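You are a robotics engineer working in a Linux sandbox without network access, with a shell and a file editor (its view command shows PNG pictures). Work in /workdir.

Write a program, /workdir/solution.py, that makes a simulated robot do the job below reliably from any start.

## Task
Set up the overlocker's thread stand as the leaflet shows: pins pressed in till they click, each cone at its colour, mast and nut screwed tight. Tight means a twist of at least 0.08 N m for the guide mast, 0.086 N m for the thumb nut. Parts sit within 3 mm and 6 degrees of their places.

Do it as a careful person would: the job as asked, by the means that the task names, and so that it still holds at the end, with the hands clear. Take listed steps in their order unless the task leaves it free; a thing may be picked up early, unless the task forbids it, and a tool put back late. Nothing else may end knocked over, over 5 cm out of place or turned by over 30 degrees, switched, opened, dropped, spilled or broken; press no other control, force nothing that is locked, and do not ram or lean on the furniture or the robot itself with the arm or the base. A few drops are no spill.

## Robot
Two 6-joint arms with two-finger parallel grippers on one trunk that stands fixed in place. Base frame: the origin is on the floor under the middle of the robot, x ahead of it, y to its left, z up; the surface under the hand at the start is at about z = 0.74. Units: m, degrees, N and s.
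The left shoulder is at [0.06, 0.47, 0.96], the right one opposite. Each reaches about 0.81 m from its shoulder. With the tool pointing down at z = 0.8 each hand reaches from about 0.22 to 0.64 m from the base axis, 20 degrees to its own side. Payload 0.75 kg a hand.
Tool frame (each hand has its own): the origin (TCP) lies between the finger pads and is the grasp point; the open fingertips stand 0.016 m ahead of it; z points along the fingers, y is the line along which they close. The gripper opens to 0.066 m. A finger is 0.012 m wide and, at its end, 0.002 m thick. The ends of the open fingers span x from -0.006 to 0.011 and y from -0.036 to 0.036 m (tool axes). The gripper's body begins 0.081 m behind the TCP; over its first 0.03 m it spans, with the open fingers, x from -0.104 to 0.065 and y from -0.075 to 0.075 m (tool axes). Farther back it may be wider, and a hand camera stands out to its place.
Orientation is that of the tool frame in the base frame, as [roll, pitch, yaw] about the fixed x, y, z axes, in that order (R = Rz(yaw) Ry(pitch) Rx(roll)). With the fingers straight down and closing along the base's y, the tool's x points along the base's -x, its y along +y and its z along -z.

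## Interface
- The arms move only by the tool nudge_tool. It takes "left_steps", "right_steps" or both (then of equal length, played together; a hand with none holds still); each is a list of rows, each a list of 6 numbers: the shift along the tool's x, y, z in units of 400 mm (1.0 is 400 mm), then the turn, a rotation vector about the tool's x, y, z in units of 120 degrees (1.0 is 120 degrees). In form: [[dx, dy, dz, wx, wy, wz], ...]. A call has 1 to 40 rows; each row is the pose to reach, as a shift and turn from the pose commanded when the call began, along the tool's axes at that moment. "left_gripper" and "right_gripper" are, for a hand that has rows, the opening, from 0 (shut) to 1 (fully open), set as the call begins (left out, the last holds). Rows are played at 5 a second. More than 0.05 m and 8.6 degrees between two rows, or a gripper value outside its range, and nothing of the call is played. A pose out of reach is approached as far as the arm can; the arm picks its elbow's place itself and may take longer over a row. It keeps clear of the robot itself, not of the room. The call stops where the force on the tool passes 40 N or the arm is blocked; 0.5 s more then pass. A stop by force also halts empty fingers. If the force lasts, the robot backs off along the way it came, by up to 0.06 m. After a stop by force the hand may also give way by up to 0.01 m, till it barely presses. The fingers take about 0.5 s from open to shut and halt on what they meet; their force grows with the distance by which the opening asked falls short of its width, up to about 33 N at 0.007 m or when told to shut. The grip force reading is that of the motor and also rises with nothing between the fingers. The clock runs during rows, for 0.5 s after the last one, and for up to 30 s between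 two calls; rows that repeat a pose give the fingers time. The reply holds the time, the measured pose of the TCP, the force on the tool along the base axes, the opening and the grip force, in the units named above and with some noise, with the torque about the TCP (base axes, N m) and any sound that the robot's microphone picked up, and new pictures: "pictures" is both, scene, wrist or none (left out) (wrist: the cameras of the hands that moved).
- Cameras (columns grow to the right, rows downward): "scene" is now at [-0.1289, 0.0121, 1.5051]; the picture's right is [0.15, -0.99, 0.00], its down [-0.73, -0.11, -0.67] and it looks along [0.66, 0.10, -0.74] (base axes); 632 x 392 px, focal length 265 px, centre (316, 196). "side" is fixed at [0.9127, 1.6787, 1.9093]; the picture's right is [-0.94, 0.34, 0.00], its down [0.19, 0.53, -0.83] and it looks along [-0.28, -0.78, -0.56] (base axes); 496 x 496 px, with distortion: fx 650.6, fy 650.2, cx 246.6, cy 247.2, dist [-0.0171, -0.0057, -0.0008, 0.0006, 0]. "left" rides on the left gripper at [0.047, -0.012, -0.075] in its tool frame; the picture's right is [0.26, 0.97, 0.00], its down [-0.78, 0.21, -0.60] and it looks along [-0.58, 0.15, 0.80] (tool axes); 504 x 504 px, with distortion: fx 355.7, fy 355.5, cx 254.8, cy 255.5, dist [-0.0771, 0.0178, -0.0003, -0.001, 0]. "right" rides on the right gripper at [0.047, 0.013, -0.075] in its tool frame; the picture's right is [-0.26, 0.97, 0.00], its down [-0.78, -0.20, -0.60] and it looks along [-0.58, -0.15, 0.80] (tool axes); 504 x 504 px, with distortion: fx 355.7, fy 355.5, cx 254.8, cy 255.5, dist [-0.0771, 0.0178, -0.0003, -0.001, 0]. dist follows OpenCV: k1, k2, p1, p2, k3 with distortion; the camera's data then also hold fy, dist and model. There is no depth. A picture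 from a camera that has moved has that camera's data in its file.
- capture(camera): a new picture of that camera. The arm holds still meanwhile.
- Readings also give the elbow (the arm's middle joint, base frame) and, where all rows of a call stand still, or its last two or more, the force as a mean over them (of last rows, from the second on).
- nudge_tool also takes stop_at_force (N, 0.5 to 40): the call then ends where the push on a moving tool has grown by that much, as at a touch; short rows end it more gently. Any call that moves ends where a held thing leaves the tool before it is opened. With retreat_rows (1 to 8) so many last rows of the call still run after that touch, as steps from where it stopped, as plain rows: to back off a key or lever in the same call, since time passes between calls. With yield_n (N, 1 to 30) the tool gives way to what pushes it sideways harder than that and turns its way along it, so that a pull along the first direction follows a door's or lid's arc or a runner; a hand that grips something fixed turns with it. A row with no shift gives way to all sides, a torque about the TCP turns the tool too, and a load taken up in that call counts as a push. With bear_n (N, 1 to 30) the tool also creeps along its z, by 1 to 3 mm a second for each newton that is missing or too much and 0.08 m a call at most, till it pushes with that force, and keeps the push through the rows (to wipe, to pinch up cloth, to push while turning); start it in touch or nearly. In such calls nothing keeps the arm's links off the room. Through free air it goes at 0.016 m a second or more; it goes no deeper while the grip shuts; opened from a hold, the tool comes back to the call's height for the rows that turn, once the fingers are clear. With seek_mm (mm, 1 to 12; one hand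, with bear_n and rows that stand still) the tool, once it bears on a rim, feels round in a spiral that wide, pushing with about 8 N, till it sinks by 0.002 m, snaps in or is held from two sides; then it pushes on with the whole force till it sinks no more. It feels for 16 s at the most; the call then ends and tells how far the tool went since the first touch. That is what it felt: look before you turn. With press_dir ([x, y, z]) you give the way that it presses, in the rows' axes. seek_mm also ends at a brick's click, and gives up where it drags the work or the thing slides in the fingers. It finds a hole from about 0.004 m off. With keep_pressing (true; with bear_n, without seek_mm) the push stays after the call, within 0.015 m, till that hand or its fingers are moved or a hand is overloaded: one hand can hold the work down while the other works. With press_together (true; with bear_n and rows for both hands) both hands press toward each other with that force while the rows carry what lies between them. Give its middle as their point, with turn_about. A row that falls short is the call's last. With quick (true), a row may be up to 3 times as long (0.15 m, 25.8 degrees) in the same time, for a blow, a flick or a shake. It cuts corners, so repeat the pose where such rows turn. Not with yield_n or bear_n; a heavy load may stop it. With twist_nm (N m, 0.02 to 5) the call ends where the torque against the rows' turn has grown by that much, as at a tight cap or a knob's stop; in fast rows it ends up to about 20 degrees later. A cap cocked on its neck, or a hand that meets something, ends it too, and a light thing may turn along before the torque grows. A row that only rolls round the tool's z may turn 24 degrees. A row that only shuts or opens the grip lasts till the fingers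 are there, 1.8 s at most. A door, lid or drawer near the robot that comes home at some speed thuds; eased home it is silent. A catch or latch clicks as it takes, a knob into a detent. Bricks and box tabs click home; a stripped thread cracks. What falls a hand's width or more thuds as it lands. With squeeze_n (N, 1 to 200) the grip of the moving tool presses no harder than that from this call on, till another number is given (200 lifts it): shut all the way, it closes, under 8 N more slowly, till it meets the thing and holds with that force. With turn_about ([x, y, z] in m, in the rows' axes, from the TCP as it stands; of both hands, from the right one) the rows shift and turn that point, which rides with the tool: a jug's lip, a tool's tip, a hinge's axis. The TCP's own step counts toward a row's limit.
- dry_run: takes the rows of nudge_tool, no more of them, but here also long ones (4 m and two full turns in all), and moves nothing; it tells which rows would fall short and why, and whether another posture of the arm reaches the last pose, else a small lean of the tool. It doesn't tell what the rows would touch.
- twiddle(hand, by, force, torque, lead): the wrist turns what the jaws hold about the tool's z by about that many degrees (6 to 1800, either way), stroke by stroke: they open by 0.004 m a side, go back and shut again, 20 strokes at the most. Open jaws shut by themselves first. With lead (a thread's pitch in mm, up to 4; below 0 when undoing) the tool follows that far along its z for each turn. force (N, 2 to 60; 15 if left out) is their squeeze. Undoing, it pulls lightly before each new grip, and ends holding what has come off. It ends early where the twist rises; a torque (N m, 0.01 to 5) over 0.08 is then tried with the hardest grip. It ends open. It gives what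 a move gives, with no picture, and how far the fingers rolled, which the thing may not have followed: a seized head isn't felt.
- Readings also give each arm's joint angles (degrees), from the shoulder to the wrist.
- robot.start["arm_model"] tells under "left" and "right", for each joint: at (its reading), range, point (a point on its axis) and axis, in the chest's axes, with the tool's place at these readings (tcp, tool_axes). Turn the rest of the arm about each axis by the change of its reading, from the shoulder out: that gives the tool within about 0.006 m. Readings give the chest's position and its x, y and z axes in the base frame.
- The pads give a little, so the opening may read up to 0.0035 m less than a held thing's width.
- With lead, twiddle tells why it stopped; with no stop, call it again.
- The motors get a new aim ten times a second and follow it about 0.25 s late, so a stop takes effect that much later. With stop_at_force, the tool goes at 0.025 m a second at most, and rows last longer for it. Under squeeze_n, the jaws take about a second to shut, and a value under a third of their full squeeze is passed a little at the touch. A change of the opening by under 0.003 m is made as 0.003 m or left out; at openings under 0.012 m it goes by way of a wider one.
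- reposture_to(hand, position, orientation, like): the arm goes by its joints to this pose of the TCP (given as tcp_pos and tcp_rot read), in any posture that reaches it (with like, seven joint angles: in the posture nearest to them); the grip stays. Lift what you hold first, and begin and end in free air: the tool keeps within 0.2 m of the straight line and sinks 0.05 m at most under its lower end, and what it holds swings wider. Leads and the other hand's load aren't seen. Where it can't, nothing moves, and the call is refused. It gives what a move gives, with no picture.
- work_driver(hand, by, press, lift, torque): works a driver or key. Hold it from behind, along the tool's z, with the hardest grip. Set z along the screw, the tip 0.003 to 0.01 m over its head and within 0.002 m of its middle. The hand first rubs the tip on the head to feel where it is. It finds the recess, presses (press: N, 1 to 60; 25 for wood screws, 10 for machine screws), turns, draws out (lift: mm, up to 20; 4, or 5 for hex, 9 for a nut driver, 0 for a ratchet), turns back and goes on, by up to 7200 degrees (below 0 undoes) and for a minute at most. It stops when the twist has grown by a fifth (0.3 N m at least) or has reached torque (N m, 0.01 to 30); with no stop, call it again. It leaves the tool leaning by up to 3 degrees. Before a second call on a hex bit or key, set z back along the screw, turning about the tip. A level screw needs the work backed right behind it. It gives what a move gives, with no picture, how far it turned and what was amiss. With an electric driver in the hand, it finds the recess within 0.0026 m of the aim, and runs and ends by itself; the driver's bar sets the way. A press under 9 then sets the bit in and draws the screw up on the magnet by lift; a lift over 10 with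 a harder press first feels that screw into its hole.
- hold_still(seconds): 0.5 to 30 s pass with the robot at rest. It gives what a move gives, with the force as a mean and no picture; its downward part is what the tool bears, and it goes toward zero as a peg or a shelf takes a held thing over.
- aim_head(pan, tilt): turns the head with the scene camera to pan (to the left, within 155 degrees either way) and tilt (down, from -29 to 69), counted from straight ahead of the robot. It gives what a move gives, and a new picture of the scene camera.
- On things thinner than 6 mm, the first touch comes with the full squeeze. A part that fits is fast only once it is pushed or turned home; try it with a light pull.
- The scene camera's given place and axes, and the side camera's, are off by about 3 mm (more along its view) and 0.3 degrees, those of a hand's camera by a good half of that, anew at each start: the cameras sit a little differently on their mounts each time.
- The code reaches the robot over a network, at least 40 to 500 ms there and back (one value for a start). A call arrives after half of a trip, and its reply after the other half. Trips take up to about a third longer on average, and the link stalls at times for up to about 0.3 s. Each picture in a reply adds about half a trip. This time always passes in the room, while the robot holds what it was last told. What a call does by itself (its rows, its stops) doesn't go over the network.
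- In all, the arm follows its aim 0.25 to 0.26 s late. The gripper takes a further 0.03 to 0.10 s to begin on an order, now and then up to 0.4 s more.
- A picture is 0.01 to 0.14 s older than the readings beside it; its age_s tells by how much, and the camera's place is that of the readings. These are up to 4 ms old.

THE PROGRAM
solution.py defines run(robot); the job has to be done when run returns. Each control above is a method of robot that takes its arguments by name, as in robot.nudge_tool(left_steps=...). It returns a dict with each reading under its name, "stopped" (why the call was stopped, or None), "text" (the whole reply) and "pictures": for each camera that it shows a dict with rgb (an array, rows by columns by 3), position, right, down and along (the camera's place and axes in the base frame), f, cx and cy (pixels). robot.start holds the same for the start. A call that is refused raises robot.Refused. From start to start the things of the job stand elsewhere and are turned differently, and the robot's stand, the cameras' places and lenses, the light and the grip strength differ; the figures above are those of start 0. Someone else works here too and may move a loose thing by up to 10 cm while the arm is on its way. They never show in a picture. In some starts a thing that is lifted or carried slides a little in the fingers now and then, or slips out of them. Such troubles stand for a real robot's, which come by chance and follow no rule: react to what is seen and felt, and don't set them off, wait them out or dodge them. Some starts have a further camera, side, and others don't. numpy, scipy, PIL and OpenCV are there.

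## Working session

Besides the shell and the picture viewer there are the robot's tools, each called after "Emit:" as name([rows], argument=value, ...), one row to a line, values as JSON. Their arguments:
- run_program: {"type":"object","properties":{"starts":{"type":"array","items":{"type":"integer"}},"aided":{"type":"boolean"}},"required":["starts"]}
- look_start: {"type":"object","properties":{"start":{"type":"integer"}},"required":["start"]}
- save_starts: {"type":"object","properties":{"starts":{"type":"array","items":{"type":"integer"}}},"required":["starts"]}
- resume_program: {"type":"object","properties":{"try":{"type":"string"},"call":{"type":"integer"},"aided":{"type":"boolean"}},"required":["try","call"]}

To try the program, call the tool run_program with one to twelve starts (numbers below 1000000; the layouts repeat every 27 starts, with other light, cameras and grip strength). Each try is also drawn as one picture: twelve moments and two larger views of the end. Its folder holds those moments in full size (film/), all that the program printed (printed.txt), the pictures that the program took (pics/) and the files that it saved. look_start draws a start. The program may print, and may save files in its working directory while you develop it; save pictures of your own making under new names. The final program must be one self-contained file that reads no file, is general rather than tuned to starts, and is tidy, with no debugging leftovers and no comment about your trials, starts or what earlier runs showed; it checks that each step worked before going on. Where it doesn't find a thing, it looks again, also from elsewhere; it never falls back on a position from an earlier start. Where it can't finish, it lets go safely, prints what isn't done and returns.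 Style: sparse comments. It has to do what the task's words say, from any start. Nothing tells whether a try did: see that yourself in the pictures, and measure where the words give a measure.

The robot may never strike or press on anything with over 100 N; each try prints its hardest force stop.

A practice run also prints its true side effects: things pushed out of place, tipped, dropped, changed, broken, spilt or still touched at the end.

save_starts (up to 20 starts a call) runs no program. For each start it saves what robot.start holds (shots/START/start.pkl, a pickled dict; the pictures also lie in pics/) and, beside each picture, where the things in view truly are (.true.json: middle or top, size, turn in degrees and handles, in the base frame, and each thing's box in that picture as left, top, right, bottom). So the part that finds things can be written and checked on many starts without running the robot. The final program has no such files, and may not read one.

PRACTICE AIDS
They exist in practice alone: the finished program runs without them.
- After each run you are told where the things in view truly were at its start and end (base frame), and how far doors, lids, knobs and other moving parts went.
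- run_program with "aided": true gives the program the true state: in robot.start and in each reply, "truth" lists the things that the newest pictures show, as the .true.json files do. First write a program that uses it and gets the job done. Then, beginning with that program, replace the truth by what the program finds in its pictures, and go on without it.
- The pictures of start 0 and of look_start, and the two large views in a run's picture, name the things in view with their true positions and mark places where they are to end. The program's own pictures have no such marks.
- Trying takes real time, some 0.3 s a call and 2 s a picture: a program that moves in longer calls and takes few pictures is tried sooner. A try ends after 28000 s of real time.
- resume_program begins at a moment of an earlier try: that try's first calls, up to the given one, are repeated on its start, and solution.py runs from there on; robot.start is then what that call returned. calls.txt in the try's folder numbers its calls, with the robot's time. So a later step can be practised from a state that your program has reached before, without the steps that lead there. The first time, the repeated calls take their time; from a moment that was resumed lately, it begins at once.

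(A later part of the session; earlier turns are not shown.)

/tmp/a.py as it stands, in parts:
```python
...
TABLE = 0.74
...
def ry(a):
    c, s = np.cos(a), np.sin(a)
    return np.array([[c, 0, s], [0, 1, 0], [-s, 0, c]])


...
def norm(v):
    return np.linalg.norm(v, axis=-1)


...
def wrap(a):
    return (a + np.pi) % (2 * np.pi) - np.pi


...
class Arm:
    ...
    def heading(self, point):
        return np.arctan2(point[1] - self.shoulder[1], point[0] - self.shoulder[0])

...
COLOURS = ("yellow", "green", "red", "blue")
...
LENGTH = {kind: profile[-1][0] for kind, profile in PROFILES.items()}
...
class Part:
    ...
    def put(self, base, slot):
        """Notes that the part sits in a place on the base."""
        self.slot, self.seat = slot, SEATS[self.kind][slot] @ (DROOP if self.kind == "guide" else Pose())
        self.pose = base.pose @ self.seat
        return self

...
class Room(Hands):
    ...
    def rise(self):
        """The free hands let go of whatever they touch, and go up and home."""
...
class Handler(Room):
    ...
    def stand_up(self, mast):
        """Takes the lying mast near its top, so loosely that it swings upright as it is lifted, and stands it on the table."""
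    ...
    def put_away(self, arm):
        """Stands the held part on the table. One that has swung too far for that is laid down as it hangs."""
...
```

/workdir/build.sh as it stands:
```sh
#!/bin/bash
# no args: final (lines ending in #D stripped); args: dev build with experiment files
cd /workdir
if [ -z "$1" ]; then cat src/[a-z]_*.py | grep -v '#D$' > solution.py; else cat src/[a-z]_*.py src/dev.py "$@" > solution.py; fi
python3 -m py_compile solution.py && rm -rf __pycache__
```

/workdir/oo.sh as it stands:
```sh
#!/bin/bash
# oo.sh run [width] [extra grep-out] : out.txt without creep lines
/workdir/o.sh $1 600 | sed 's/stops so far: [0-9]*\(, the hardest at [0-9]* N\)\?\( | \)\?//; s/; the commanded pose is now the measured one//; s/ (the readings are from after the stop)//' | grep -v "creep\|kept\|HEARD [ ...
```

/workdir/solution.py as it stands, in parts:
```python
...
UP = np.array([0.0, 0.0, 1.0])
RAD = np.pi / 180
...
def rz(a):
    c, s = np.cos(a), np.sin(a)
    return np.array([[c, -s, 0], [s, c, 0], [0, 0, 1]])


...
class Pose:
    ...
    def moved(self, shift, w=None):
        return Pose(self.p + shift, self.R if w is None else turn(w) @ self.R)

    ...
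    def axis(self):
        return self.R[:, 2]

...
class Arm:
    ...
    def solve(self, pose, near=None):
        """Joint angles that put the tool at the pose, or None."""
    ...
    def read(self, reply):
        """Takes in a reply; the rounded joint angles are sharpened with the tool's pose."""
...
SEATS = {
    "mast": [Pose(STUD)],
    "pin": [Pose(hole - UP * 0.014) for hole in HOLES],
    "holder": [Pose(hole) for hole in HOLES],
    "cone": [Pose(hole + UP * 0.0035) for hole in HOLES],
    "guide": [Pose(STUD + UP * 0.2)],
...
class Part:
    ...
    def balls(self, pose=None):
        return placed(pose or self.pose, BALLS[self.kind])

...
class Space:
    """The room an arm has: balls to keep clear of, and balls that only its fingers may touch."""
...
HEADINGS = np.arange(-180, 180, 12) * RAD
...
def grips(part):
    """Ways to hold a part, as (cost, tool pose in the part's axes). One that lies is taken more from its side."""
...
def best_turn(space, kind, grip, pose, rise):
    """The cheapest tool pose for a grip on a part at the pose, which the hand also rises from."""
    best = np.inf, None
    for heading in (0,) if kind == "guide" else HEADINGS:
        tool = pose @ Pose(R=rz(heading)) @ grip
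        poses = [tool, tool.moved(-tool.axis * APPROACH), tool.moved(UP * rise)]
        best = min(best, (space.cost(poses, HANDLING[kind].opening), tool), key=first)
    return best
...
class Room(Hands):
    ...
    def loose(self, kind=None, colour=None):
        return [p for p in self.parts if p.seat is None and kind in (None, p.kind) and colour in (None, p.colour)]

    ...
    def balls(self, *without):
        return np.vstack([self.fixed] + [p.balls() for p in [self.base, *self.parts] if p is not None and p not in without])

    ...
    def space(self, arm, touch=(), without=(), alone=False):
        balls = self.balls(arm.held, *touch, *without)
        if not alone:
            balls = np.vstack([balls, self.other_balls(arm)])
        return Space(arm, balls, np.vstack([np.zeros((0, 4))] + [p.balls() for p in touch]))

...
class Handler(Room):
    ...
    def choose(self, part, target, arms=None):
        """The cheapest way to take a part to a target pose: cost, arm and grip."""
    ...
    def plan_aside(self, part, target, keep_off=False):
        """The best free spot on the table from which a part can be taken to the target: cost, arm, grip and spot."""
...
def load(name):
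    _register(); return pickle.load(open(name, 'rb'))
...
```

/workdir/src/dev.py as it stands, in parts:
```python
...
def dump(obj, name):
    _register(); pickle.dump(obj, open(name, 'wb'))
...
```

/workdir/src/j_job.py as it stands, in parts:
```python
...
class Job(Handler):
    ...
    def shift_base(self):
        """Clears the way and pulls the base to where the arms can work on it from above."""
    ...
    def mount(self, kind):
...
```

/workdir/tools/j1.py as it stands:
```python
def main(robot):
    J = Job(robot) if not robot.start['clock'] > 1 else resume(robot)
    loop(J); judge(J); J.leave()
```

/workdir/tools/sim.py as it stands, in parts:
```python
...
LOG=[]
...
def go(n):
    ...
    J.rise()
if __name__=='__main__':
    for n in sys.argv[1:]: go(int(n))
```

```bash
cd /workdir && cat src/f_plan.py | grep -v '#D$'; sed -n 110,175p src/d_parts.py; ./oo.sh 071_start87 170 | awk '/STEP put holder 4/{f=1} f' | head -40
```

```text
# ---------------------------------------------------------------- planning

FINGER_PLANES = np.unique(ConvexHull(FINGER).equations.round(6), axis=0)
BODY_CORNERS = np.array([[box[i, 0], box[j, 1], box[k, 2]] for box in BODY for i, j, k in np.ndindex(2, 2, 2)])
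HAND_BALLS = np.array([(0, y, -0.086, 0.03) for y in np.linspace(-0.06, 0.06, 5)] + [(0.04, 0, -0.083, 0.036)]
                      + [(x, 0, -0.116, 0.036) for x in (-0.09, -0.05)] + [(0, 0, z, 0.042) for z in (-0.13, -0.17, -0.21)])
FINGER_BALLS = np.array([(0.004, 0.002, 0.008, 0.009), (0.002, 0.006, -0.01, 0.016), (0, 0.014, -0.04, 0.03)])
FINGER_POINTS = np.vstack([FINGER[:-4] + (FINGER[4:] - FINGER[:-4]) * k for k in (0, 0.33, 0.67, 1)])


def hand_points(opening):
    return np.vstack([BODY_CORNERS, *[(FINGER_POINTS + [0, opening / 2, 0]) * [1, side, 1] for side in (1, -1)]])


def off_platform(points):
    return (points - PLATFORM)[:, [0, 2]].max(1)


def arm_balls(arm, q):
    tool, (_, _, elbow, wrist, _, _) = arm.pose(q), arm.chain(q)[1]
    fingers = [(FINGER_BALLS + [0, arm.opening / 2, 0, 0]) * [1, side, 1, 1] for side in (1, -1)]
    links = np.vstack([np.linspace(wrist, elbow, 8), np.linspace(elbow, arm.shoulder, 6)])
    return np.vstack([placed(tool, np.vstack([HAND_BALLS, *fingers])), np.c_[links, np.full(len(links), 0.05)]])


def crossing(paths):
    """Whether two arms would come close if they ran their paths at once."""
    (a, ours), (b, theirs) = paths.items()
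    return any(Space(a, arm_balls(b, theirs[min(k, len(theirs) - 1)])).apart(ours[min(k, len(ours) - 1)], OPEN) < 0.05
               for k in range(max(len(ours), len(theirs))))


def strain(q):
    """The cost of a posture: near full stretch, a straight wrist and the joints' ends, the arm obeys badly."""
    margin = np.minimum(q - JOINT_LOW, JOINT_HIGH - q)[[0, 1, 3, 4, 5]]
    short = np.r_[(62 * RAD - q[2]) / (10 * RAD), (30 * RAD - q[4]) / (8 * RAD),
                  (10 * RAD - margin) / (5 * RAD), q[2] / (8 * RAD) - 17]
    return (np.maximum(short, 0) ** 2).sum() + (q[3] / (60 * RAD)) ** 2 + (q[5] / (200 * RAD)) ** 2


class Space:
    """The room an arm has: balls to keep clear of, and balls that only its fingers may touch."""

    def __init__(self, arm, balls, touch=np.zeros((0, 4))):
        self.arm, self.balls = arm, np.vstack([balls, touch])
        self.firm, self.least = np.arange(len(self.balls)) < len(balls), 0.004

    def gap(self, q, opening, load=None):
        """The least distance of the hand, the forearm or a load's balls from the table or anything on it."""
        tool = self.arm.pose(q)
        tips = tool.p[2] + (FINGER[:, ::2] @ tool.R[2, ::2]).min() - abs(tool.R[2, 1]) * (opening / 2 + 0.004)
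        gaps = [self.apart(q, opening), tool(BODY_CORNERS)[:, 2].min() - TABLE, 3 * (tips - TABLE),
                3 * off_platform(self.arm.chain(q)[0](hand_points(opening))).min()]
        if load is not None:
            load = placed(tool, load[::len(load) // 40 + 1])
            near = self.balls[self.firm & (norm(self.balls[:, :3] - load[:, :3].mean(0)) < 0.18 + self.balls[:, 3])]
            gaps += [(norm(load[:, None, :3] - near[:, :3]) - load[:, 3:] - near[:, 3]).min(initial=1),
                     (np.minimum(load[:, 2] - TABLE, off_platform(load[:, :3])) - load[:, 3]).min()]
        return min(gaps)

    def apart(self, q, opening):
        """The least distance of the hand or the forearm from the balls; the fingers' counts double."""
        tool, (elbow, wrist) = self.arm.pose(q), self.arm.chain(q)[1][2:4]
        points, radii = self.balls[:, :3], self.balls[:, 3]
        along = np.clip((points - wrist) @ (elbow - wrist) / FOREARM ** 2, 0, 1)
        gaps = [(norm(points - wrist - along[:, None] * (elbow - wrist)) - radii).min() - 0.042]
        p = (points - tool.p) @ tool.R
        near = norm(p + Z[:3] * 0.08) < 0.23 + radii
        if near.any():
            p, r = p[near], radii[near]
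            outside = np.maximum(np.abs(p[:, None] - BODY.mean(1)) - (BODY[:, 1] - BODY[:, 0]) / 2, 0)
            p[:, 1] = np.abs(p[:, 1]) - opening / 2
            finger = (p @ FINGER_PLANES[:, :3].T + FINGER_PLANES[:, 3]).max(1) - r
            gaps += [(norm(outside).min(1) - r).min(), 2 * finger[self.firm[near]].min(initial=1)]
        return min(gaps)

    def cost(self, poses, opening):
        """How awkward it is to take these poses one after another; infinite if it can't be done."""
        joints, near = [], None
        for pose in poses:
            joints.append(near := self.arm.solve(pose, near))
            if near is None:
                return np.inf
        gap = min(self.gap(q, opening) for q in joints)
        failed = sum(norm(pose.p - poses[0].p) < 0.12 and norm(pose.to(poses[0])[3:]) < 20 * RAD for pose in self.arm.failed)
        return max(map(strain, joints)) + (max(0.025 - gap, 0) / 0.008) ** 2 + 3 * failed if gap > self.least else np.inf

    def route(self, goal, opening, load=None):
        """A joint path to the goal pose that keeps clear. With a load the hand keeps its tilt on the way."""
        arm, rng = self.arm, np.random.default_rng(0)
        ends = [arm.q, arm.solve(goal)]
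        if ends[1] is None or self.gap(ends[1], opening, load) < 0:
            raise Trouble("a place is out of reach")
        margins = [min(0.8 * g, g - 0.002) for g in (self.gap(q, opening, load) for q in ends)]

        def far(a, b):
            return np.abs(a - b) @ [0.4, 0.4, 0.3, 0.15, 0.15, 0.08]

        def leg(a, b):
            path = arm.sweep(b, a) if load is None else arm.line(arm.pose(b), 0.025, a)
            if path is None or far(path[-1], b) > 0.001:
                return None
            for q in rng.permutation([q for u, v in zip([a] + path, path) for q in ((u + v) / 2, v)]):
                need = min(0.03, *(margin + 0.08 * far(q, end) for margin, end in zip(margins, ends)))
                if q[2] > max(145 * RAD, ends[0][2], ends[1][2]) or self.gap(q, opening, load) < need:
                    return None
            return path

        def shortened(vias):
            for k in range(len(vias) - 1, 0, -1):
                if path := leg(vias[0], vias[k]):
                    return path + shortened(vias[k:])
            return []

        if path := leg(*ends):
            return path
        trees = [[ends[:1]], [ends[1:]]]
        for k in range(3000):
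            side = int(len(trees[0]) > len(trees[1])) if k % 3 else k % 2
            vias = trees[side][int(len(trees[side]) * rng.uniform() ** 2)]
            pose = arm.pose(vias[-1])
            back = level(arm.shoulder - pose.p) * 0.02 + UP * 0.04 - pose.axis * 0.02
            q = arm.solve(pose.moved((back + rng.normal(0, 0.04, 3)) * rng.uniform(0.4, 2), UP * rng.normal(0, min(k / 100, 0.5))))
            if q is not None and strain(q) < max(6, strain(vias[-1])) and leg(vias[-1], q):
                trees[side].append(vias + [q])
                for rest in sorted(trees[1 - side], key=lambda rest: far(rest[-1], q) + 0.1 * len(rest))[:3]:
                    chain = (vias + [q] + rest[::-1])[::1 - 2 * side]
                    if leg(q, rest[-1]) and (path := shortened(chain)) and far(path[-1], ends[1]) < 0.001:
                        return path
        raise Trouble("there is no clear way")

    def viewpoint(self, points, distance, opening, screens, other=None, pitch=45 * RAD):
        """A tool pose whose camera sees the points past the screens, if possible across the line from another eye."""
        arm, point, options = self.arm, points.mean(0), []
        for heading in arm.heading(point) + np.arange(-90, 91, 15) * RAD:
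            for tilt in np.arange(-15, 46, 10) * RAD:
                for far in (1, 1.3, 1.7):
                    pose = arm.aimed(point, heading, tilt, distance * far)
                    q = arm.solve(pose)
                    if q is not None:
                        sight = unit(point - pose(arm.mount.p))
                        cost = 0.3 * strain(q) + 3 * (far - 1) + ((np.arcsin(-sight[2]) - pitch) / (20 * RAD)) ** 2
                        cost += 0.5 * np.abs(q - arm.q).max()
                        options.append((cost + (0 if other is None else 14 * (level(sight) @ level(point - other)) ** 2), q, pose))
        best = np.inf, None
        for cost, q, pose in sorted(options, key=first):
            if cost < best[0] and self.gap(q, opening) > 0.03:
                eye = pose(arm.mount.p)
                cost += 12 * (hidden(eye, points, screens) | behind_platform(eye, points - 0.02 * UP - eye)).mean()
                best = min(best, (cost, pose), key=first)
        return best[1]


# For each kind: height of the grip, opening before, squeeze, best tilt, lift off its place and way down to its seat.
Handling = namedtuple("Handling", "height opening squeeze tilt lift drop")
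HANDLING = {
    "mast": Handling(0.135, 0.036, 200, 45, 0.04, 0.014),
    "pin": Handling(0.074, 0.024, 200, 35, 0.04, 0.014),
    "holder": Handling(0.021, 0.058, 15, 15, 0.03, 0.076),
    "cone": Handling(0.076, 0.066, 14, 25, 0.03, 0.073),
    "guide": Handling(0.008, 0.028, 200, 0, 0.04, 0.024),
    "nut": Handling(0.012, 0.05, 200, 40, 0.03, 0.012),
}
HEADINGS = np.arange(-180, 180, 12) * RAD
APPROACH = 0.045


def grips(part):
    """Ways to hold a part, as (cost, tool pose in the part's axes). One that lies is taken more from its side."""
    how = HANDLING[part.kind]
    spots, tilts = [(UP * how.height, 0.0, 0)], [(((t - how.tilt) / 20) ** 2, t) for t in range(-35, 56, 10)]
    if part.lying:
        tilts = [(((abs(t) - 45) / 25) ** 2 + (t < 0), t) for t in range(-95, 96, 5) if abs(t) > 35]
    elif part.kind == "holder":
        spots.append((UP * 0.029, 0.0, 4))
        tilts += [(8, 60), (10, 65)]
    elif part.kind == "guide":
        spots = [((0, -0.035, how.height), h * RAD, 0) for h in (90, -90)]
        spots += [((x, BAR, how.height), h * RAD, 2) for x in (-0.021, 0.021) for h in (0, 180)]
        tilts = [((t / 20) ** 2, t) for t in range(-35, 56, 5)]
    return [(cost + extra, Pose(point, tool_axes(heading, tilt * RAD)) @ Pose(-PAD))
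            for point, heading, extra in spots for cost, tilt in tilts]


def best_turn(space, kind, grip, pose, rise):
    """The cheapest tool pose for a grip on a part at the pose, which the hand also rises from."""
    best = np.inf, None
    for heading in (0,) if kind == "guide" else HEADINGS:
        tool = pose @ Pose(R=rz(heading)) @ grip
        poses = [tool, tool.moved(-tool.axis * APPROACH), tool.moved(UP * rise)]
        best = min(best, (space.cost(poses, HANDLING[kind].opening), tool), key=first)
    return best
    z, r = np.array(PROFILES[kind]).T
    if r.max() < 0.012:
        heights = np.linspace(0.004, z[-1] - 0.002, int(z[-1] / 0.006))
        return np.c_[heights[:, None] * UP, np.interp(heights, z, r)]
    heights = np.linspace(0.004, z[-1] - 0.003, int(z[-1] / 0.012) + 2)
    rings = [circle(UP * h, np.interp(h - 0.003, z, r) - 0.003, 12)[:, :3] for h in heights]
    return np.c_[np.vstack(rings), np.full(12 * len(rings), 0.004)]


BALLS = {kind: balls_of(kind) for kind in ("base", "guide", *PROFILES)}


class Part:
    def __init__(self, kind, pose, colour=None):
        self.kind, self.pose, self.colour = kind, pose, colour
        self.seat = self.slot = None
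        self.fast, self.turns = False, 0

    def __str__(self):
        return f"{self.colour} {self.kind}" if self.colour else self.kind

    @property
    def fallen(self):
        return self.pose.lean > 9 * RAD

    @property
    def lying(self):
        return self.pose.lean > 45 * RAD

    @property
    def middle(self):
        return self.balls()[:, :3].mean(0)

    def target(self, base):
        """A pose on the base that the part is meant for."""
        return base @ SEATS[self.kind][COLOURS.index(self.colour) if self.colour else 0]

    def width(self, height):
        return 0.014 if self.kind == "guide" else 2 * np.interp(height, *np.transpose(PROFILES[self.kind]))

    def put(self, base, slot):
        """Notes that the part sits in a place on the base."""
        self.slot, self.seat = slot, SEATS[self.kind][slot] @ (DROOP if self.kind == "guide" else Pose())
        self.pose = base.pose @ self.seat
        return self

    def has_colour(self, views):
        points = self.pose(np.outer([0.02, 0.035, 0.05], UP))
        return not self.colour or share_of(nearest_views(self, views), self.colour, points) > 0.25

    def balls(self, pose=None):
        return placed(pose or self.pose, BALLS[self.kind])

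    def model(self, eye):
        if self.kind in ("base", "guide"):
            return "white", BASE_EDGES if self.kind == "base" else GUIDE_EDGES
        return "rgb", outline(self.kind, eye)

    def above(self, height):
        """The model with only its edges above a height."""
        def model(eye):
            kind, edges = self.model(eye)
            return kind, edges[edges[:, 2] >= height]
        return model


STEP put holder 4 of 4 in its place
fetch holder 0 [inf] 1441.8
aside green cone 0.5 right [ 0.6 -0.51 0.74]
pick green cone right tilt 15 (96, (0.79), ([0.15, 0.22, 0.92]), 'T:-1.7,-1.6,z-1.2,tilt0/0.1') 0.9999997
 gripped 0.0448 12.7 [-0.32 0.65 -0.94]
 held 82 0.8 [ 1.08 -0.6 0.34] [-0.4 -0.91 -0. ] T:-4.3,-2.1,z-1.4,tilt0/0.8
TROUBLE put holder 4 of 4 in its place : no holder can be taken to its place @ mount/fetch 627
RECOVER
 base found 682 0.99 [-0.16 -0.11 -0.02]
 sits holder 27 0.11 [ 0.1 -0.28 11.33] [-0.93 -0.59 -0. ] T:26.4,-66.2,z-11.3,tilt0/1.1
stock [('yellow cone', [547.0, -410.0, 740.0], 0), ('green cone', [595.0, -512.0, 740.0], 0), ('red cone', [375.0, -427.0, 740.0], 0), ('blue cone', [571.0, -270.0, 740.0
CHECKPOINT rec647 647 1567.5
STEP put holder 4 of 4 in its place
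fetch holder 0 [inf] 1567.5
aside red cone 1.4 right [ 0.44 -0.56 0.74]
pick red cone right tilt 15 (91, (0.75), ([ 0.34, -0.13, 0.35]), 'T:-3.8,-0.7,z-1.0,tilt0/0.1') 0.9999997
 gripped 0.0445 13.0 [ 1.05 0.19 -0.19]
 held 85 0.83 [ 1.06 -0.61 0.53] [-0.2 -0.67 -0. ] T:-5.0,-1.3,z-0.7,tilt0/0.6
TROUBLE put holder 4 of 4 in its place : no holder can be taken to its place @ mount/fetch 667
RECOVER
 base found 675 0.99 [ 0.36 0.05 -0.02]
 sits holder 26 0.1 [-0.09 0. 7.7 ] [-0.15 -0.53 -0. ] T:26.6,-66.3,z-7.7,tilt0/0.6
stock [('yellow cone', [547.0, -410.0, 739.0], 0), ('green cone', [595.0, -512.0, 741.0], 0), ('red cone', [439.0, -560.0, 741.0], 0), ('blue cone', [571.0, -270.0, 740.0
CHECKPOINT rec686 686 1681.2
STEP put holder 4 of 4 in its place
fetch holder 0 [inf] 1681.2
TROUBLE put holder 4 of 4 in its place : no holder can be taken to its place @ mount/fetch 686
RECOVER
 base found 679 0.99 [-0.18 0.05 0.05]
 sits holder 24 0.09 [0.1 0.32 9.42] [ 0.03 -0.88 0. ] T:26.5,-66.5,z-9.4,tilt0/0.9
stock [('yellow cone', [548.0, -410.0, 740.0], 0), ('green cone', [595.0, -512.0, 740.0], 0), ('red cone', [439.0, -560.0, 740.0], 0), ('blue cone', [571.0, -270.0, 740.0
CHECKPOINT rec706 706 1757.8
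STEP put holder 4 of 4 in its place
fetch holder 0 [inf] 1757.8
TROUBLE put holder 4 of 4 in its place : no holder can be taken to its place @ mount/fetch 706
RECOVER
 base found 718 0.99 [ 0.03 -0.2 -0.03]
 sits holder 32 0.13 [ 0.33 -0.09 11.45] [-1.77 -0.74 -0. ] T:26.2,-66.7,z-11.4,tilt0/1.9
stock [('yellow cone', [547.0, -410.0, 740.0], 0), ('green cone', [595.0, -512.0, 740.0], 0), ('red cone', [439.0, -560.0, 740.0], 0), ('blue cone', [571.0, -270.0, 740.0
CHECKPOINT rec726 726 1831.9
```

```bash
cd /workdir && cat src/i_handle.py | grep -v '#D$' | sed -n '260,330p'; sed -n '260,335p' src/h_room.py | grep -v '#D$'; grep -n "def strays" -A34 src/e_find.py | cut -d- -f2-; grep -n "def lying" -A12 src/e_find.py; head -20 tools/simlie.py
```

```text
            for place in home.p, target.p:
                shoulder = min((arm.shoulder for arm in self.arms), key=lambda shoulder: norm(shoulder - place))
                rough += (np.maximum(abs(norm((points - shoulder)[:, :2]) - 0.44) - 0.1, 0) / 0.06) ** 2
            for _ in range(20):
                if rough.min(initial=np.inf) < best[0]:
                    k = np.argmin(rough)
                    spot = Pose(points[k], rz(yaw))
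                    cost, arm, grip = self.choose(part, spot)
                    part.pose = spot
                    cost += 0.5 * rough[k] + self.choose(part, target)[0]
                    part.pose, best = home, min(best, (cost, arm, grip, spot), key=first)
                    rough[norm(points - spot.p) < 0.04] = np.inf
        return best

    def set_aside(self, part, cost, arm, grip, spot):
        if cost == np.inf:
            raise Trouble(f"there is no free spot for the {part}")
        self.pick(arm, part, grip)
        self.put_down(arm, spot)

    def make_room(self, part):
        """Sets aside the nearest neighbour, since it may keep the hand from the part."""
        balls, round_it = part.balls()[:, :3], norm((GRID - part.middle)[..., :2]) < 0.22
        near = [(norm(p.balls()[:, None, :3] - balls).min(), p) for p in self.loose() if p is not part and p.kind not in RODS]
        for gap, other in sorted(near, key=first):
            if gap < 0.12 and (plan := self.plan_aside(other, other.target(self.base.pose), round_it))[0] < np.inf:
                return self.set_aside(other, *plan)

    def put_down(self, arm, spot):
        part = arm.held
        spot = self.bring(arm, spot, 0.025)
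        watcher = self.post_watcher(arm, spot.p + UP * 0.02, arm.camera().p) if part.kind in RODS else None
        for height in (0.016, 0.008) if watcher else (0.008,):
            self.measure_hold(arm, self.glance(arm, [arm, watcher]) if watcher else self.look(arm))
            self.line(arm, spot.moved(UP * height) @ arm.hold.inv(), 0.008)
        self.creep(arm, arm.hold.p, spot.p + UP * 0.001, -UP)
        self.release(arm, HANDLING[part.kind].opening)
        part.pose = flat(*part.pose.p[:2], part.pose.yaw)

    def nearest_spot(self, arm):
        """The nearest spot for the held part that is free and handy, or None."""
        part, options = arm.held, []
        space, (points, room) = self.space(arm, alone=True), self.spots(part, part.pose.yaw)
        rough = 10 * norm(points - part.pose.p) + (np.maximum(0.05 - room, 0) / 0.015) ** 2
        rough += 30 * np.maximum(norm((points - arm.shoulder)[:, :2]) - 0.56, 0)
        if part.kind in RODS:
            rough += 30 * np.maximum(norm(points - self.other(arm).shoulder) - 0.85, 0)
        for k in np.argsort(rough)[:400:8]:
            spot = Pose(points[k], rz(part.pose.yaw))
            options.append((rough[k] + best_turn(space, part.kind, arm.hold.inv(), spot, 0.025)[0], spot))
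        cost, spot = min(options, key=first, default=(np.inf, None))
        return spot if cost < np.inf else None

    def put_away(self, arm):
        """Stands the held part on the table. One that has swung too far for that is laid down as it hangs."""
        self.go_home(self.other(arm))
        if spot := self.nearest_spot(arm):
            return self.put_down(arm, spot)
        balls = arm.held.balls()
        arm.hold = arm.pose().inv() @ flat(*balls[:, :2].mean(0), arm.held.pose.yaw, (balls[:, 2] - balls[:, 3]).min())
        if not (spot := self.nearest_spot(arm)):
            raise Trouble(f"there is no free spot for the {arm.held}")
        self.lower(arm, self.bring(arm, spot, 0.025))
        self.release(arm, HANDLING[arm.held.kind].opening)

    def drag(self, goal):
        """Pulls the base by its stud toward a point, if possible along the line on which the fingers close."""
        start, best = self.base.pose(STUD + UP * 0.008), (np.inf, None, None, None)
        shift = (goal - start) * [1, 1, 0]
        for arm in self.arms:
            space = self.space(arm, touch=[self.base], alone=True)

    def count(self, kind, colour):
        return sum((p.kind, p.colour) == (kind, colour) for p in self.parts)

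    def enlist(self, views, kind, colour, n, guesses, share):
        """Takes the guesses that fit best into the list of parts, till it holds n of the kind."""
        found = []
        for score, pose in guesses:
            part = Part(kind, pose, colour)
            fit = locate(part, views, 0.008)
            if fit and fit.share > share and score + fit.share > (1.4 if kind == "guide" else 0.9):
                part.pose = fit.pose
                found.append((score + fit.share, part))
        for _, part in sorted(found, key=lambda f: -f[0]):
            alike = [p.balls()[:, :3] for p in self.parts if p.kind == kind or kind == "pin" and p.kind == "mast"]
            if self.count(kind, colour) < n and all(norm(balls - part.middle).min() > 0.025 for balls in alike):
                self.parts.append(part)

    def map_table(self, views):
        """Works out where the table is clear, and what else stands on it."""
        taken, wooden = off_base(self.base.pose, GRID) < 0.028, np.zeros(GRID.shape[:2], bool)
        for part in self.loose():
            away = norm((GRID - part.pose.p)[..., :2])
            if part.kind in STANDING:
                taken |= away < RADIUS[part.kind] + (0.03 if part.kind == "cone" else 0.02)
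            else:
                wooden |= away < (0.22 if part.kind == "guide" else 0.06)
        table = cv2.medianBlur((taken | (level_map(views, "wood", 0)[0] > 0.2)).astype(np.uint8), 5) > 0
        self.clear = table & (taken | ~wooden | (cv2.blur(level_map(views, "busy", 0.006)[0], (2, 2)) < 0.3))
        beyond = ~table & (GRID[..., 0] > 0.5) & (abs(GRID[..., 1]) < 0.55)
        beyond = cv2.morphologyEx(beyond.astype(np.uint8), cv2.MORPH_OPEN, np.ones((9, 9)))
        depth, cells = depth_in(beyond)[::5, ::8], GRID[::5, ::8]
        near = (depth > 0.008) & (depth < 0.12)
        fixed = [np.c_[cells[near] + (TABLE + 3 * (depth[near, None] - 0.014)) * UP, np.full(near.sum(), 0.022)]]
        self.rack = np.array([part.pose.p for part in self.loose() if part.kind in RODS]).reshape(-1, 3)
        for hole in self.rack:
            ring = circle(hole * [1, 1, 0] + UP * (TABLE + 0.014), 0.022, 8)[:, :3]
            fixed.append(np.c_[ring, np.full(8, 0.014)])
            self.clear &= norm((GRID - hole)[..., :2]) > 0.03
        self.fixed = np.vstack(fixed)

    def base_in_place(self, views):
        fit = Fit(base_model, views, self.base.pose, np.array([0.003, 0.003, 0.001, 0.002, 0.002, 0.02]), (8, 4, 2.5))
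        return fit.count > 12 and fit.share > 0.4

    def spots(self, part, yaw, keep_off=False):
        """Points of the table with room for a part, and how much room is left round it there."""
        free = self.clear & (off_base(self.base.pose, GRID) > 0) & np.logical_not(keep_off)
        for other in self.loose():
            for ball in other.balls()[::2] if other is not part else ():
                free &= norm((GRID - ball[:3])[..., :2]) > ball[3] + CELL
        depth, points = depth_in(np.pad(free, 1))[1:-1, 1:-1], GRID[::3, ::3][free[::3, ::3]] + UP * TABLE
        room = np.min([depth[cell_of(points + ball[:3])] - ball[3] for ball in part.balls(Pose(R=rz(yaw))) if ball[2] < 0.01], 0)
        return points[room > 0.01], room[room > 0.01]

    def plan_shift(self):
        """The best pull of the base toward easy reach: the poses on the way, and the parts that stand there."""
        depth, standing = depth_in(np.pad(self.clear, 1))[1:-1, 1:-1], [p for p in self.loose() if p.kind in STANDING]
        places, radii = np.array([p.pose.p for p in standing]), np.array([RADIUS[p.kind] for p in standing])
        best = remoteness(self.base.pose, self.arms), [], []
        for shift in lattice((X, 0.26, 0.008), (Y, 0.2, 0.008))[:, :3]:
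            effort = min(pull_cost(arm, self.base.pose(STUD), shift) for arm in self.arms)
            poses = dragged(self.base.pose, shift) if effort < best[0] else [self.base.pose]
            cost = 0.5 + remoteness(poses[-1], self.arms) + 8 * norm(shift) + 0.5 * effort
            if cost < best[0]:
                margin = 0.006 + 0.05 * norm(shift)
                room = min(depth[cell_of(pose(BASE_RIM[:, :3]))].min() for pose in poses[2:] or poses)
                gaps = np.min([off_base(pose, places) for pose in poses[2:] or poses], 0) - radii
                cost += (gaps < margin).sum() * 0.7 + (max(margin - room, 0) / 0.006) ** 2 + (np.inf if room == 0 else 0)
                best = min(best, (cost, poses, [p for p, gap in zip(standing, gaps) if gap < margin]), key=first)
        return best[1:]


def pull_cost(arm, stud, shift):
198:def strays(views, kind, colour, open_):
    """The likeliest poses of a part that has fallen somewhere on the open cells, as (score, pose)."""
    half, radius = LENGTH[kind] / 2, {"pin": 0.004, "mast": 0.007, "cone": 0.024}.get(kind, 0.012)
    if kind in ("holder", "nut"):
        ways = [(yaw, lean) for lean in (0, 15, 30, 90, 108, 180) for yaw in range(0, 360, 20 if lean % 180 else 360)]
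        spots = [(s, p, 0, floor) for floor in (0.004, BASE_TOP) for s, p in blobs(views, kind, colour, floor, 8) if open_[cell_of(p)]]
    else:
        ways, spots = list(product((0, 180), np.array([84, 90, 96]) + 5 * (kind == "cone"))), []
        for floor in 0.002, 0.012:
            score, yaws = match(level_map(views, colour or "steel", floor + radius)[0],
                                lambda x, y: (abs(x) < half) & (abs(y) <= radius),
                                lambda x, y: (abs(x) < half) & (abs(abs(y) - radius - 0.012) < 0.004),
                                half + 0.02, np.arange(0, 180, 3) * RAD)
            spots += [(s, p, yaws[cell_of(p)], floor) for s, p in peaks(score * open_, 4, half)]
    found = []
    for score, point, heading, floor in sorted(spots, key=first)[-1 if colour else -4:]:
        middle = point + UP * (TABLE + floor + radius)
        poses = [Pose(middle, rz(heading + yaw * RAD) @ ry(lean * RAD)) @ Pose(-UP * half) for yaw, lean in ways]
        near = nearest_views(part := Part(kind, poses[0]), views, 4)
        shifts = lattice((X, 0.009, 0.003), (Y, 0.009, 0.003), (Z, 0.009, 0.003))
        tried = [search(part.model, near, pose, over_table(part, pose, shifts)) for pose in poses if near]
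        found += [(score, pose) for pose, _ in sorted(tried, key=lambda t: -t[1])[:3]]
    return found
"""dry runs with a lying part: simlie.py layouts.."""
import sys; sys.path.insert(0,'/workdir/tools')
import sim
from sim import *
from copy import deepcopy
def lay(J,p,rng):
    for _ in range(500):
        c=p.pose.p*[1,1,0]+np.r_[rng.normal(0,0.05,2),0]; h=rng.uniform(0,2*np.pi)
        lean,z={'cone':(96,0.0245),'pin':(90,0.004),'mast':(90,0.011),'holder':(108,0.022)}[p.kind]
        P=Pose(c+UP*(TABLE+z),rz(h)@ry(lean*RAD))@Pose(-UP*LENGTH[p.kind]/2)
        b=p.balls(P); o=J.balls(p)
        if (norm(b[:,None,:3]-o[:,:3])-b[:,3:]-o[:,3]).min()>0.003 and 0.22<c[0]<0.66: p.pose=P; return True
def trial(J,kind,rng):
    K=deepcopy(J); p=K.loose(kind)[0]
    for q in K.loose(kind):
        if q is not p:
            if kind=='cone': q.put(K.base,COLOURS.index(q.colour))
            else: K.parts.remove(q)
    if kind in('pin','holder'):
        for s in list(rng.permutation(4))[:3]: K.parts.append(Part(kind,Pose()).put(K.base,int(s)))
```

```bash
cd /workdir && ./build.sh tools/j1.py && cat > /tmp/h87.py <<'E'
import os; os.chdir('/tmp')
exec(open('/workdir/solution.py').read())
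J = load('/workdir/runs/071_start87/ck_rec726.pkl')
h = J.loose('holder')[0]
print(h.pose.p, h.pose.axis, h.pose.lean / RAD, J.base.pose.p, J.base.pose.yaw / RAD)
arm = J.right
print('choose', J.choose(h, None)[0])
pose = h.pose.moved(UP * 0.004)
sp = J.space(arm, touch=[h], alone=True)
free = Space(arm, J.fixed, h.balls())
for cost, grip in grips(h):
    c, tool = best_turn(sp, 'holder', grip, pose, 0.03); c2, tool2 = best_turn(free, 'holder', grip, pose, 0.03)
    n = sum(arm.solve(pose @ Pose(R=rz(a)) @ grip) is not None for a in HEADINGS)
    print(round(np.degrees(np.arctan2(grip.axis[0], -grip.axis[2]))), round(cost, 1), round(c, 1), round(c2, 1), n, '' if tool2 is None else tool2.axis)
print(J.plan_aside(h, J.base.pose @ SEATS['holder'][0])[0])
E
python3 /tmp/h87.py
```

```text
[ 0.37 -0.27  0.77] [-0.92  0.19 -0.34] 110.14091888390641 [ 0.29 -0.07  0.74] -69.270938103119
choose 6.983098083932145
-95 5.0 2.0 0.4 16 [ 0.25 -0.1  -0.96]
-90 4.2 6.2 0.6 14 [ 0.28 -0.31 -0.91]
-85 3.6 6.8 0.8 13 [ 0.35 -0.33 -0.88]
-80 3.0 6.2 1.0 12 [ 0.43 -0.34 -0.83]
-75 2.4 6.7 1.3 12 [ 0.5  -0.35 -0.79]
-70 2.0 11.3 1.5 10 [ 0.57 -0.36 -0.74]
-65 1.6 11.3 1.8 10 [ 0.64 -0.36 -0.68]
-60 1.4 12.3 2.5 9 [ 0.7  -0.37 -0.61]
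-55 1.2 15.0 4.7 9 [ 0.8  -0.2  -0.57]
-50 1.0 inf 10.4 9 [ 0.84 -0.21 -0.5 ]
-45 1.0 inf inf 10 
-40 1.0 inf inf 11 
40 0.0 inf inf 12 
45 0.0 inf inf 11 
50 0.0 inf inf 10 
55 0.2 inf inf 10 
60 0.4 inf inf 9 
65 0.6 inf inf 10 
70 1.0 inf inf 11 
75 1.4 inf inf 12 
80 2.0 inf 1.6 12 [ 0.37 -0.53 -0.77]
85 2.6 6.5 0.7 13 [ 0.35 -0.33 -0.88]
90 3.2 6.6 0.5 14 [ 0.28 -0.31 -0.91]
95 4.0 5.0 0.4 15 [ 0.19 -0.3  -0.94]
inf
```

```bash
cd /workdir && sed -n '20,60p' tools/simlie.py; cat tools/sim.py | head -70; nproc; sed -n '330,345p' src/i_handle.py >/dev/null; grep -n "def locate" -A22 src/e_find.py | cut -d- -f2-; grep -n "def over_table" -A8 src/*.py | cut -d- -f3-
```

```text
        for s in list(rng.permutation(4))[:3]: K.parts.append(Part(kind,Pose()).put(K.base,int(s)))
    if not lay(K,p,rng): return '-'
    LOG.clear(); t=time.time()
    try:
        if kind=='mast': K.stand_up(p)
        K.mount(kind); r='ok'
    except Trouble as e: r='!!'+str(e)[:22]+'@'+traceback.extract_tb(e.__traceback__)[2].name
    d=min(norm((p.pose.p-a.shoulder)[:2]) for a in K.arms)
    return r+''.join(f'({l[1][0]}{min(l[3]):.0f})' if l[0]=='fetch' else f'(A{l[2]:.0f})' if l[0]=='aside' else f'{l[1]}{l[2]}' if l[0]=='pick' else '' for l in LOG)+(' d%.2f'%d if r!='ok' else '')+' %.0fs'%(time.time()-t)
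def whole(J):
    rng=np.random.default_rng(int(J.base.pose.p[0]*1e4)); J.shift_base()
    for kind in('mast','pin','holder','cone'):
        if kind in KINDS: print('  ',kind,' | '.join(trial(J,kind,rng) for _ in range(3)),flush=True)
        for s in range(len(SEATS[kind])):
            J.loose(kind,COLOURS[s] if kind=='cone' else None)[0].put(J.base,s) if kind!='cone' else None
    LOG.clear()
sim.whole=whole; KINDS=os.environ.get('K','cone').split()
for n in sys.argv[1:]: sim.go(int(n))
"""kinematic dry run of the whole job: sim.py layouts.."""
import sys; sys.path.insert(0,'/workdir/tools')
from rooms import *
class F:
    def __init__(s,p): s.pose=p; s.share=1; s.count=99
LOG=[]
def nt(*a):
    if a[0] in('fetch','aside','drag','shift','swing'): LOG.append(a)
off.note=nt; off.keep=lambda *a:None; off.against=lambda *a:''; off.locate=lambda part,*a,**k:F(part.pose)
off.Part.has_colour=lambda *a:True; off.share_of=lambda *a:1
_shown=off.shown; off.shown=lambda v,p:True
off.Arm.lag=lambda s,q,w:np.zeros(6); off.Arm.give=lambda s,q,f:np.zeros(6)
class Dry(Job):
    def upd(s):
        for a in s.arms:
            if a.held: a.held.pose=a.pose()@a.hold
    def play(s,commands,**o):
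        for a,c in commands.items():
            a.q=c[-1].copy(); s.reply['clock']+=len(c)*.2+.7
            if a.name+'_gripper' in o: a.opening=o[a.name+'_gripper']*OPEN
            s.maxq=max(s.maxq,max(q[2] for q in c))
        s.upd()
    def follow(s,paths,learn=True,rest=3,**o): return s.play(paths,**o)
    def shift(s,arm,by,rows=2):
        q=arm.solve(arm.pose().moved(by),arm.q)
        if q is None: raise Trouble('reach in shift')
        s.play({arm:[q]})
    def grip(s,arm,width,wait=4,**o): arm.opening=width or s.width
    def look(s,*arms): return [types.SimpleNamespace(arm=a) for a in arms]
    def creep(s,arm,point,goal,way,beyond=0,fine=False): s.shift(arm,goal+way*beyond-arm.pose()(point)); return beyond
    def sitting(s,part,views): return F(part.pose)
    def anchor(s,view,arm,kind):
        eye=view.arm
        v=types.SimpleNamespace(anchored=not(eye is arm and kind in('mast','guide')),pose=eye.camera()); v.without=lambda *a:v; return v
    def post_watcher(s,arm,point,across):
        w=super().post_watcher(arm,point,across)
        if not w: s.blind.append(arm.held.kind)
        else: LOG.append(('w',round(np.arccos(level(point-across)@level(point-w.camera().p))/RAD),round(norm(point-w.camera().p)*100)))
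        return w
    def measure_hold(s,arm,*a): return F(arm.held.pose)
    def measure_lean(s,arm,pin,views): return pin.pose
    def base_in_place(s,v): return True
    def find_base(s): s.rise()
    def grasp(s,arm,part,grip,sq): s.width=part.width(grip(PAD)[2]); LOG.append(('pick',arm.name[0],round(np.arccos(-grip.axis[2]*.9999)/RAD))); super().grasp(arm,part,grip,sq)
    def drag(s,g): s.width=.006; super().drag(g)
    def press(s,*a): return True
    def haul(s,arm,shift): s.play({arm:[arm.solve(arm.pose().moved(shift),arm.q)]})
    def roll(s,arm,angle,step,**o): arm.q[5]=-arm.side*angle; s.reply['text']='snap torque grew'; return True
def go(n):
    J=room(n); J.__class__=Dry; J.reply={'clock':0,'text':'snap','stopped':None,'left_moment':[0,0,1],'right_moment':[0,0,1],'left_grasp_force':0,'right_grasp_force':0}; J.maxq=0; J.blind=[]; J.aside=False
    class Rb: truth=[]
    J.robot=Rb
    for a in J.arms: a.opening=OPEN; a.held=None
    LOG.clear(); err=''; t=time.time()
    try: whole(J)
    except Trouble as e: err='!! '+str(e)+' @'+'/'.join(f.name for f in traceback.extract_tb(e.__traceback__)[2:])
    out=[]
    for l in LOG:
        if l[0]=='fetch': out.append(f'{l[1][0]}{min(l[3]):.0f}')
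        elif l[0]=='pick': out[-1]+=f'{l[1]}{l[2]}'
        elif l[0]=='w': out[-1]+=f'/{l[1]}' if out[-1][0] in 'mpgn' or not 50<l[1]<130 else ''
        elif l[0]=='swing': out.append(f'S{l[1]:.0f}{l[2][0]}{l[4]}')
        elif l[0]=='aside': out.append(f'A{l[1].kind[0]}{l[2]:.0f}')
        elif l[0]=='drag': out.append(f'D{l[1]:.0f}{l[2] and l[2][0]}{norm(l[3] if l[3] is not None else [0])*100:.0f}cm')
    P=J.base.pose
    print(n,'%.2f/%.2f'%tuple(norm((P(STUD)-a.shoulder)[:2]) for a in J.arms),' '.join(out),J.blind or '',err,'%.0fs'%(time.time()-t),flush=True)
    return J
def whole(J):
    J.shift_base()
    for kind,seats in SEATS.items():
2
133:def locate(part, views, reach):
    """Fits a loose part, starting from where it was thought to be."""
    if not (views := nearest_views(part, views)):
        return None
    step = max(reach / 12, norm(views[0].pose.p - part.pose.p) / 250)
    close, spread, pose = [(X, 2 * step, step), (Y, 2 * step, step)], ON_TABLE, part.pose
    model = part.above(RACK_TOP - RACK_FLOOR + 0.002) if part.kind in RODS and not part.fallen else part.model
    pose = search(model, views, pose, lattice((X, reach, step), (Y, reach, step)))[0]
    if part.kind == "guide":
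        pose = search(model, views, pose, lattice(*close, (Z, 0.014, 0.0035), (YAW, 0.06, 0.02)))[0]
        return Fit(model, views, pose, np.array([0.01, 0.01, 0.01, 0.15, 0.1, 0.1]), (6, 4, 2.5))
    if part.fallen:
        middle, across = pose(UP * LENGTH[part.kind] / 2), unit(cross(UP, pose.axis))
        angle = 2 * step / max(LENGTH[part.kind], 0.05)
        turns = [(swing(pose, middle, axis), 3 * angle, angle) for axis in (across, cross(across, pose.axis))]
        changes = lattice(*turns, (slide(across), 2 * step, step), (Z, 2 * step, step))
        pose = search(model, views, pose, over_table(part, pose, changes))[0]
        pose = search(model, views, pose, lattice((slide(pose.axis), 0.02, 0.001)))[0]
        return Fit(model, views, pose, np.r_[[0.002] * 3, [0.05] * 3], (3, 2.5))
    if part.kind in RODS:
        lean = step / LENGTH[part.kind]
        pose = search(model, views, pose, lattice((ROLL + Y * 0.02, 6 * lean, lean), (PITCH - X * 0.02, 6 * lean, lean), *close))[0]
        spread = np.array([0.003, 0.003, 0.001, 0.04, 0.04, 0.1])
src/e_find.py:126:def over_table(part, pose, changes):
    """Those of the changes that do not sink the part into the table, or else the ones that do so least."""
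    balls = part.balls(pose)
    lowest = ((changes[:, None, :3] + cross(changes[:, None, 3:], balls[:, :3] - pose.p))[..., 2] + balls[:, 2] - balls[:, 3]).min(1)
    return changes[lowest >= min(TABLE - 0.002, lowest.max())]


def locate(part, views, reach):
    """Fits a loose part, starting from where it was thought to be."""
```

```bash
cd /workdir && cat tools/off.py | head -20; export OMP_NUM_THREADS=1 OPENBLAS_NUM_THREADS=1; (K="holder cone" timeout 550 python3 tools/simlie.py 0 2 4 6 8 10 12 14 16 18 > /tmp/lie_a.txt 2>&1 &) ; K="mast pin" timeout 550 python3 tools/simlie.py 1 3 5 7 9 11 13 15 17 19 > /tmp/lie_b.txt 2>&1; sleep 5; cut -c1-230 /tmp/lie_a.txt /tmp/lie_b.txt
```

```text
"""offline: from off import * gives the program's names"""
import glob,os,sys,pickle
sys.path.insert(0,'/workdir/tools')
os.makedirs('/tmp/off',exist_ok=True); _c=os.getcwd(); os.chdir('/tmp/off')
for _f in sorted(glob.glob('/workdir/src/[a-z]_*.py'))+['/workdir/src/dev.py']:
    exec(compile(open(_f).read(),_f,'exec'))
os.chdir(_c); _out=sys.stdout
from mont import mont
from tab import truth
def use(*fs):
    for f in fs: exec(compile(open(f).read(),f,'exec'),globals())
    return globals()
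class Replay:
    class Refused(Exception): pass
    def __init__(s,run): s.L=pickle.load(open(f'/workdir/runs/{run}/log.pkl','rb')); s.start=s.L[0]['reply']; s.n=0
    def __getattr__(s,name):
        def g(**kw):
            s.n+=1; assert s.L[s.n]['call']==name,(s.n,name,s.L[s.n]['call']); return s.L[s.n]['reply']
        return g
def grid(v,o,ex,ey,nx,ny,res,major=0.01):
Traceback (most recent call last):
  File "/workdir/tools/simlie.py", line 24, in trial
    if kind=='mast': K.stand_up(p)
                     ~~~~~~~~~~^^^
  File "/workdir/src/i_handle.py", line 92, in stand_up
    raise Trouble("the fallen mast can't be taken up")
sol.Trouble: the fallen mast can't be taken up

During handling of the above exception, another exception occurred:

Traceback (most recent call last):
  File "/workdir/tools/simlie.py", line 37, in <module>
    for n in sys.argv[1:]: sim.go(int(n))
                           ~~~~~~^^^^^^^^
  File "/workdir/tools/sim.py", line 55, in go
    try: whole(J)
         ~~~~~^^^
  File "/workdir/tools/simlie.py", line 32, in whole
    if kind in KINDS: print('  ',kind,' | '.join(trial(J,kind,rng) for _ in range(3)),flush=True)
                                      ~~~~~~~~~~^^^^^^^^^^^^^^^^^^^^^^^^^^^^^^^^^^^^^
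  File "/workdir/tools/simlie.py", line 32, in <genexpr>
    if kind in KINDS: print('  ',kind,' | '.join(trial(J,kind,rng) for _ in range(3)),flush=True)
                                                 ~~~~~^^^^^^^^^^^^
  File "/workdir/tools/simlie.py", line 26, in trial
    except Trouble as e: r='!!'+str(e)[:22]+'@'+traceback.extract_tb(e.__traceback__)[2].name
                                                ~~~~~~~~~~~~~~~~~~~~~~~~~~~~~~~~~~~~~^^^
IndexError: list index out of range
```

```bash
cd /workdir && pkill -f simlie; cat > tools/simlie.py <<'E'
"""dry runs with a lying part: K="kinds" N=trials simlie.py layouts.."""
import sys; sys.path.insert(0,'/workdir/tools')
import sim
from sim import *
from copy import deepcopy
def lay(J,p,rng,target):
    for _ in range(2000):
        u=rng.uniform()**2
        c=((1-u)*p.pose.p+u*target)*[1,1,0]+np.r_[rng.normal(0,0.04,2),0]; h=rng.uniform(0,2*np.pi)
        lean,z={'cone':(96,0.0245),'pin':(90,0.004),'mast':(90,0.011),'holder':(110,0.022),'nut':(90,0.015)}[p.kind]
        P=Pose(c+UP*(TABLE+z),rz(h)@ry(lean*RAD))@Pose(-UP*LENGTH[p.kind]/2)
        b=p.balls(P); o=J.balls(p)
        if (norm(b[:,None,:3]-o[:,:3])-b[:,3:]-o[:,3]).min()>0.002 and 0.22<b[:,0].min() and c[0]<0.68: p.pose=P; return True
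def trial(J,kind,rng):
    K=deepcopy(J); p=K.loose(kind)[rng.integers(len(K.loose(kind)))]; slots=list(rng.permutation(4))
    for q in K.loose(kind):
        if q is not p: q.put(K.base,COLOURS.index(q.colour) if kind=='cone' else int(slots.pop()))
    if not lay(K,p,rng,K.base.pose.p): return '-'
    LOG.clear(); t=time.time(); r=''; start=p.pose
    d=min(norm((p.middle-a.shoulder)[:2]) for a in K.arms); a=min(K.arms,key=lambda a:norm(p.middle-a.shoulder))
    tag=' d%.2f h%.0f g%.0f'%(d,abs(wrap(np.arctan2(p.pose.axis[1],p.pose.axis[0])-a.heading(p.middle)))/RAD,1e3*min((norm(p.balls()[:,None,:3]-(o:=K.balls(p))[:,:3])-p.balls()[:,3:]-o[:,3]).min(),.099))
    for k in range(4):
        n=K.reply['clock']
        try:
            if kind=='mast' and p.lying: K.stand_up(p)
            K.mount(kind); r+='ok'; break
        except Trouble as e:
            r+='!'
            try:
                K.rise()
                for a in K.arms:
                    if a.held: K.put_away(a)
            except Trouble as e2: r+='FAIL2 '+str(e2)[:20]; break
            if K.reply['clock']==n or k==3: r+='FAIL '+str(e)[:22]; break
    if 'FAIL' in r: dump((K,start),'/tmp/lie/%s_%d_%d.pkl'%(kind,N0,rng.integers(1000)))
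    return r+''.join(f'(A{l[2]:.0f})' if l[0]=='aside' else '' for l in LOG)+(tag if 'FAIL' in r else '')+' %.0fs'%(time.time()-t)
def whole(J):
    J.shift_base()
    for k,kind in enumerate(('mast','pin','holder','cone','guide','nut')):
        if kind in KINDS: print('  ',N0,kind,' | '.join(trial(J,kind,np.random.default_rng([N0,k,i])) for i in range(int(os.environ.get('N',3)))),flush=True)
        for s in range(len(SEATS[kind])): J.loose(kind,COLOURS[s] if kind=='cone' else None)[0].put(J.base,s)
    LOG.clear()
sim.whole=whole; KINDS=os.environ.get('K','cone').split(); os.makedirs('/tmp/lie',exist_ok=True)
if __name__=='__main__':
    for n in sys.argv[1:]: N0=int(n); sim.go(N0)
E
export OMP_NUM_THREADS=1 OPENBLAS_NUM_THREADS=1; (K="holder cone" timeout 1500 python3 tools/simlie.py 0 2 4 6 8 10 12 14 16 18 > /tmp/lie_a.txt 2>&1 &) ; (K="mast pin" timeout 1500 python3 tools/simlie.py 1 3 5 7 9 11 13 15 17 19 > /tmp/lie_b.txt 2>&1 &) ; sleep 560; grep -h "^  " /tmp/lie_a.txt /tmp/lie_b.txt | cut -c1-230
```

```text
   0 holder !!!FAIL no holder can be taken(A11)(A16) d0.49 h59 g12 62s | !FAIL no holder can be taken d0.50 h130 g27 22s | !FAIL no holder can be taken d0.65 h44 g55 11s
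   0 cone ok 14s | ok 1s | ok(A15) 21s
   2 holder ok 14s | ok 14s | ok 13s
   2 cone ok(A16) 11s | !FAIL no cone can be taken t d0.65 h48 g96 9s | ok 19s
   4 holder !FAIL no holder can be taken d0.60 h100 g56 9s | !FAIL no holder can be taken d0.54 h66 g37 13s | !FAIL no holder can be taken d0.37 h27 g16 15s
   4 cone ok(A3) 9s | ok(A5) 13s | ok(A4) 9s
   6 holder !!!FAIL no holder can be taken(A0)(A1) d0.55 h5 g31 47s | !!FAIL no holder can be taken(A1) d0.35 h150 g11 60s | !FAIL no holder can be taken d0.67 h99 g75 21s
   6 cone ok(A4) 3s | ok(A4) 19s | ok(A7) 21s
   1 mast ok 4s | ok 3s | !FAIL2 there is no clear wa d0.64 h66 g12 28s
   1 pin ok 1s | ok 2s | ok 2s
   3 mast ok 3s | ok 3s | ok 3s
   3 pin ok 1s | ok 2s | ok 1s
   5 mast ok 3s | ok 3s | ok 3s
   5 pin ok 1s | ok 1s | ok 1s
   7 mast !ok(A3) 9s | ok 3s | ok 3s
   7 pin !ok 10s | ok 1s | ok 1s
   9 mast !!FAIL the fallen mast can't (A6) d0.54 h7 g10 4s | ok 4s | ok 3s
   9 pin !FAIL no pin can be taken to d0.58 h7 g15 16s | ok 1s | ok 1s
   11 mast ok 3s | ok 3s | ok 3s
   11 pin ok(A16) 11s | ok 1s | ok 1s
   13 mast ok 3s | ok 3s | !FAIL the fallen mast can't  d0.65 h70 g47 0s
   13 pin ok 1s | ok 1s | ok 1s
   15 mast ok 3s | ok 3s | ok 3s
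   15 pin ok 2s | ok(A13) 19s | ok(A10) 17s
   17 mast ok 3s | ok 4s | ok 3s
   17 pin ok 1s | ok(A10) 14s | ok 1s
   19 mast !!FAIL the fallen mast can't (A5) d0.59 h8 g5 6s | !FAIL the fallen mast can't  d0.69 h48 g13 0s | ok 3s
   19 pin ok 2s | ok 1s | ok 2s
```

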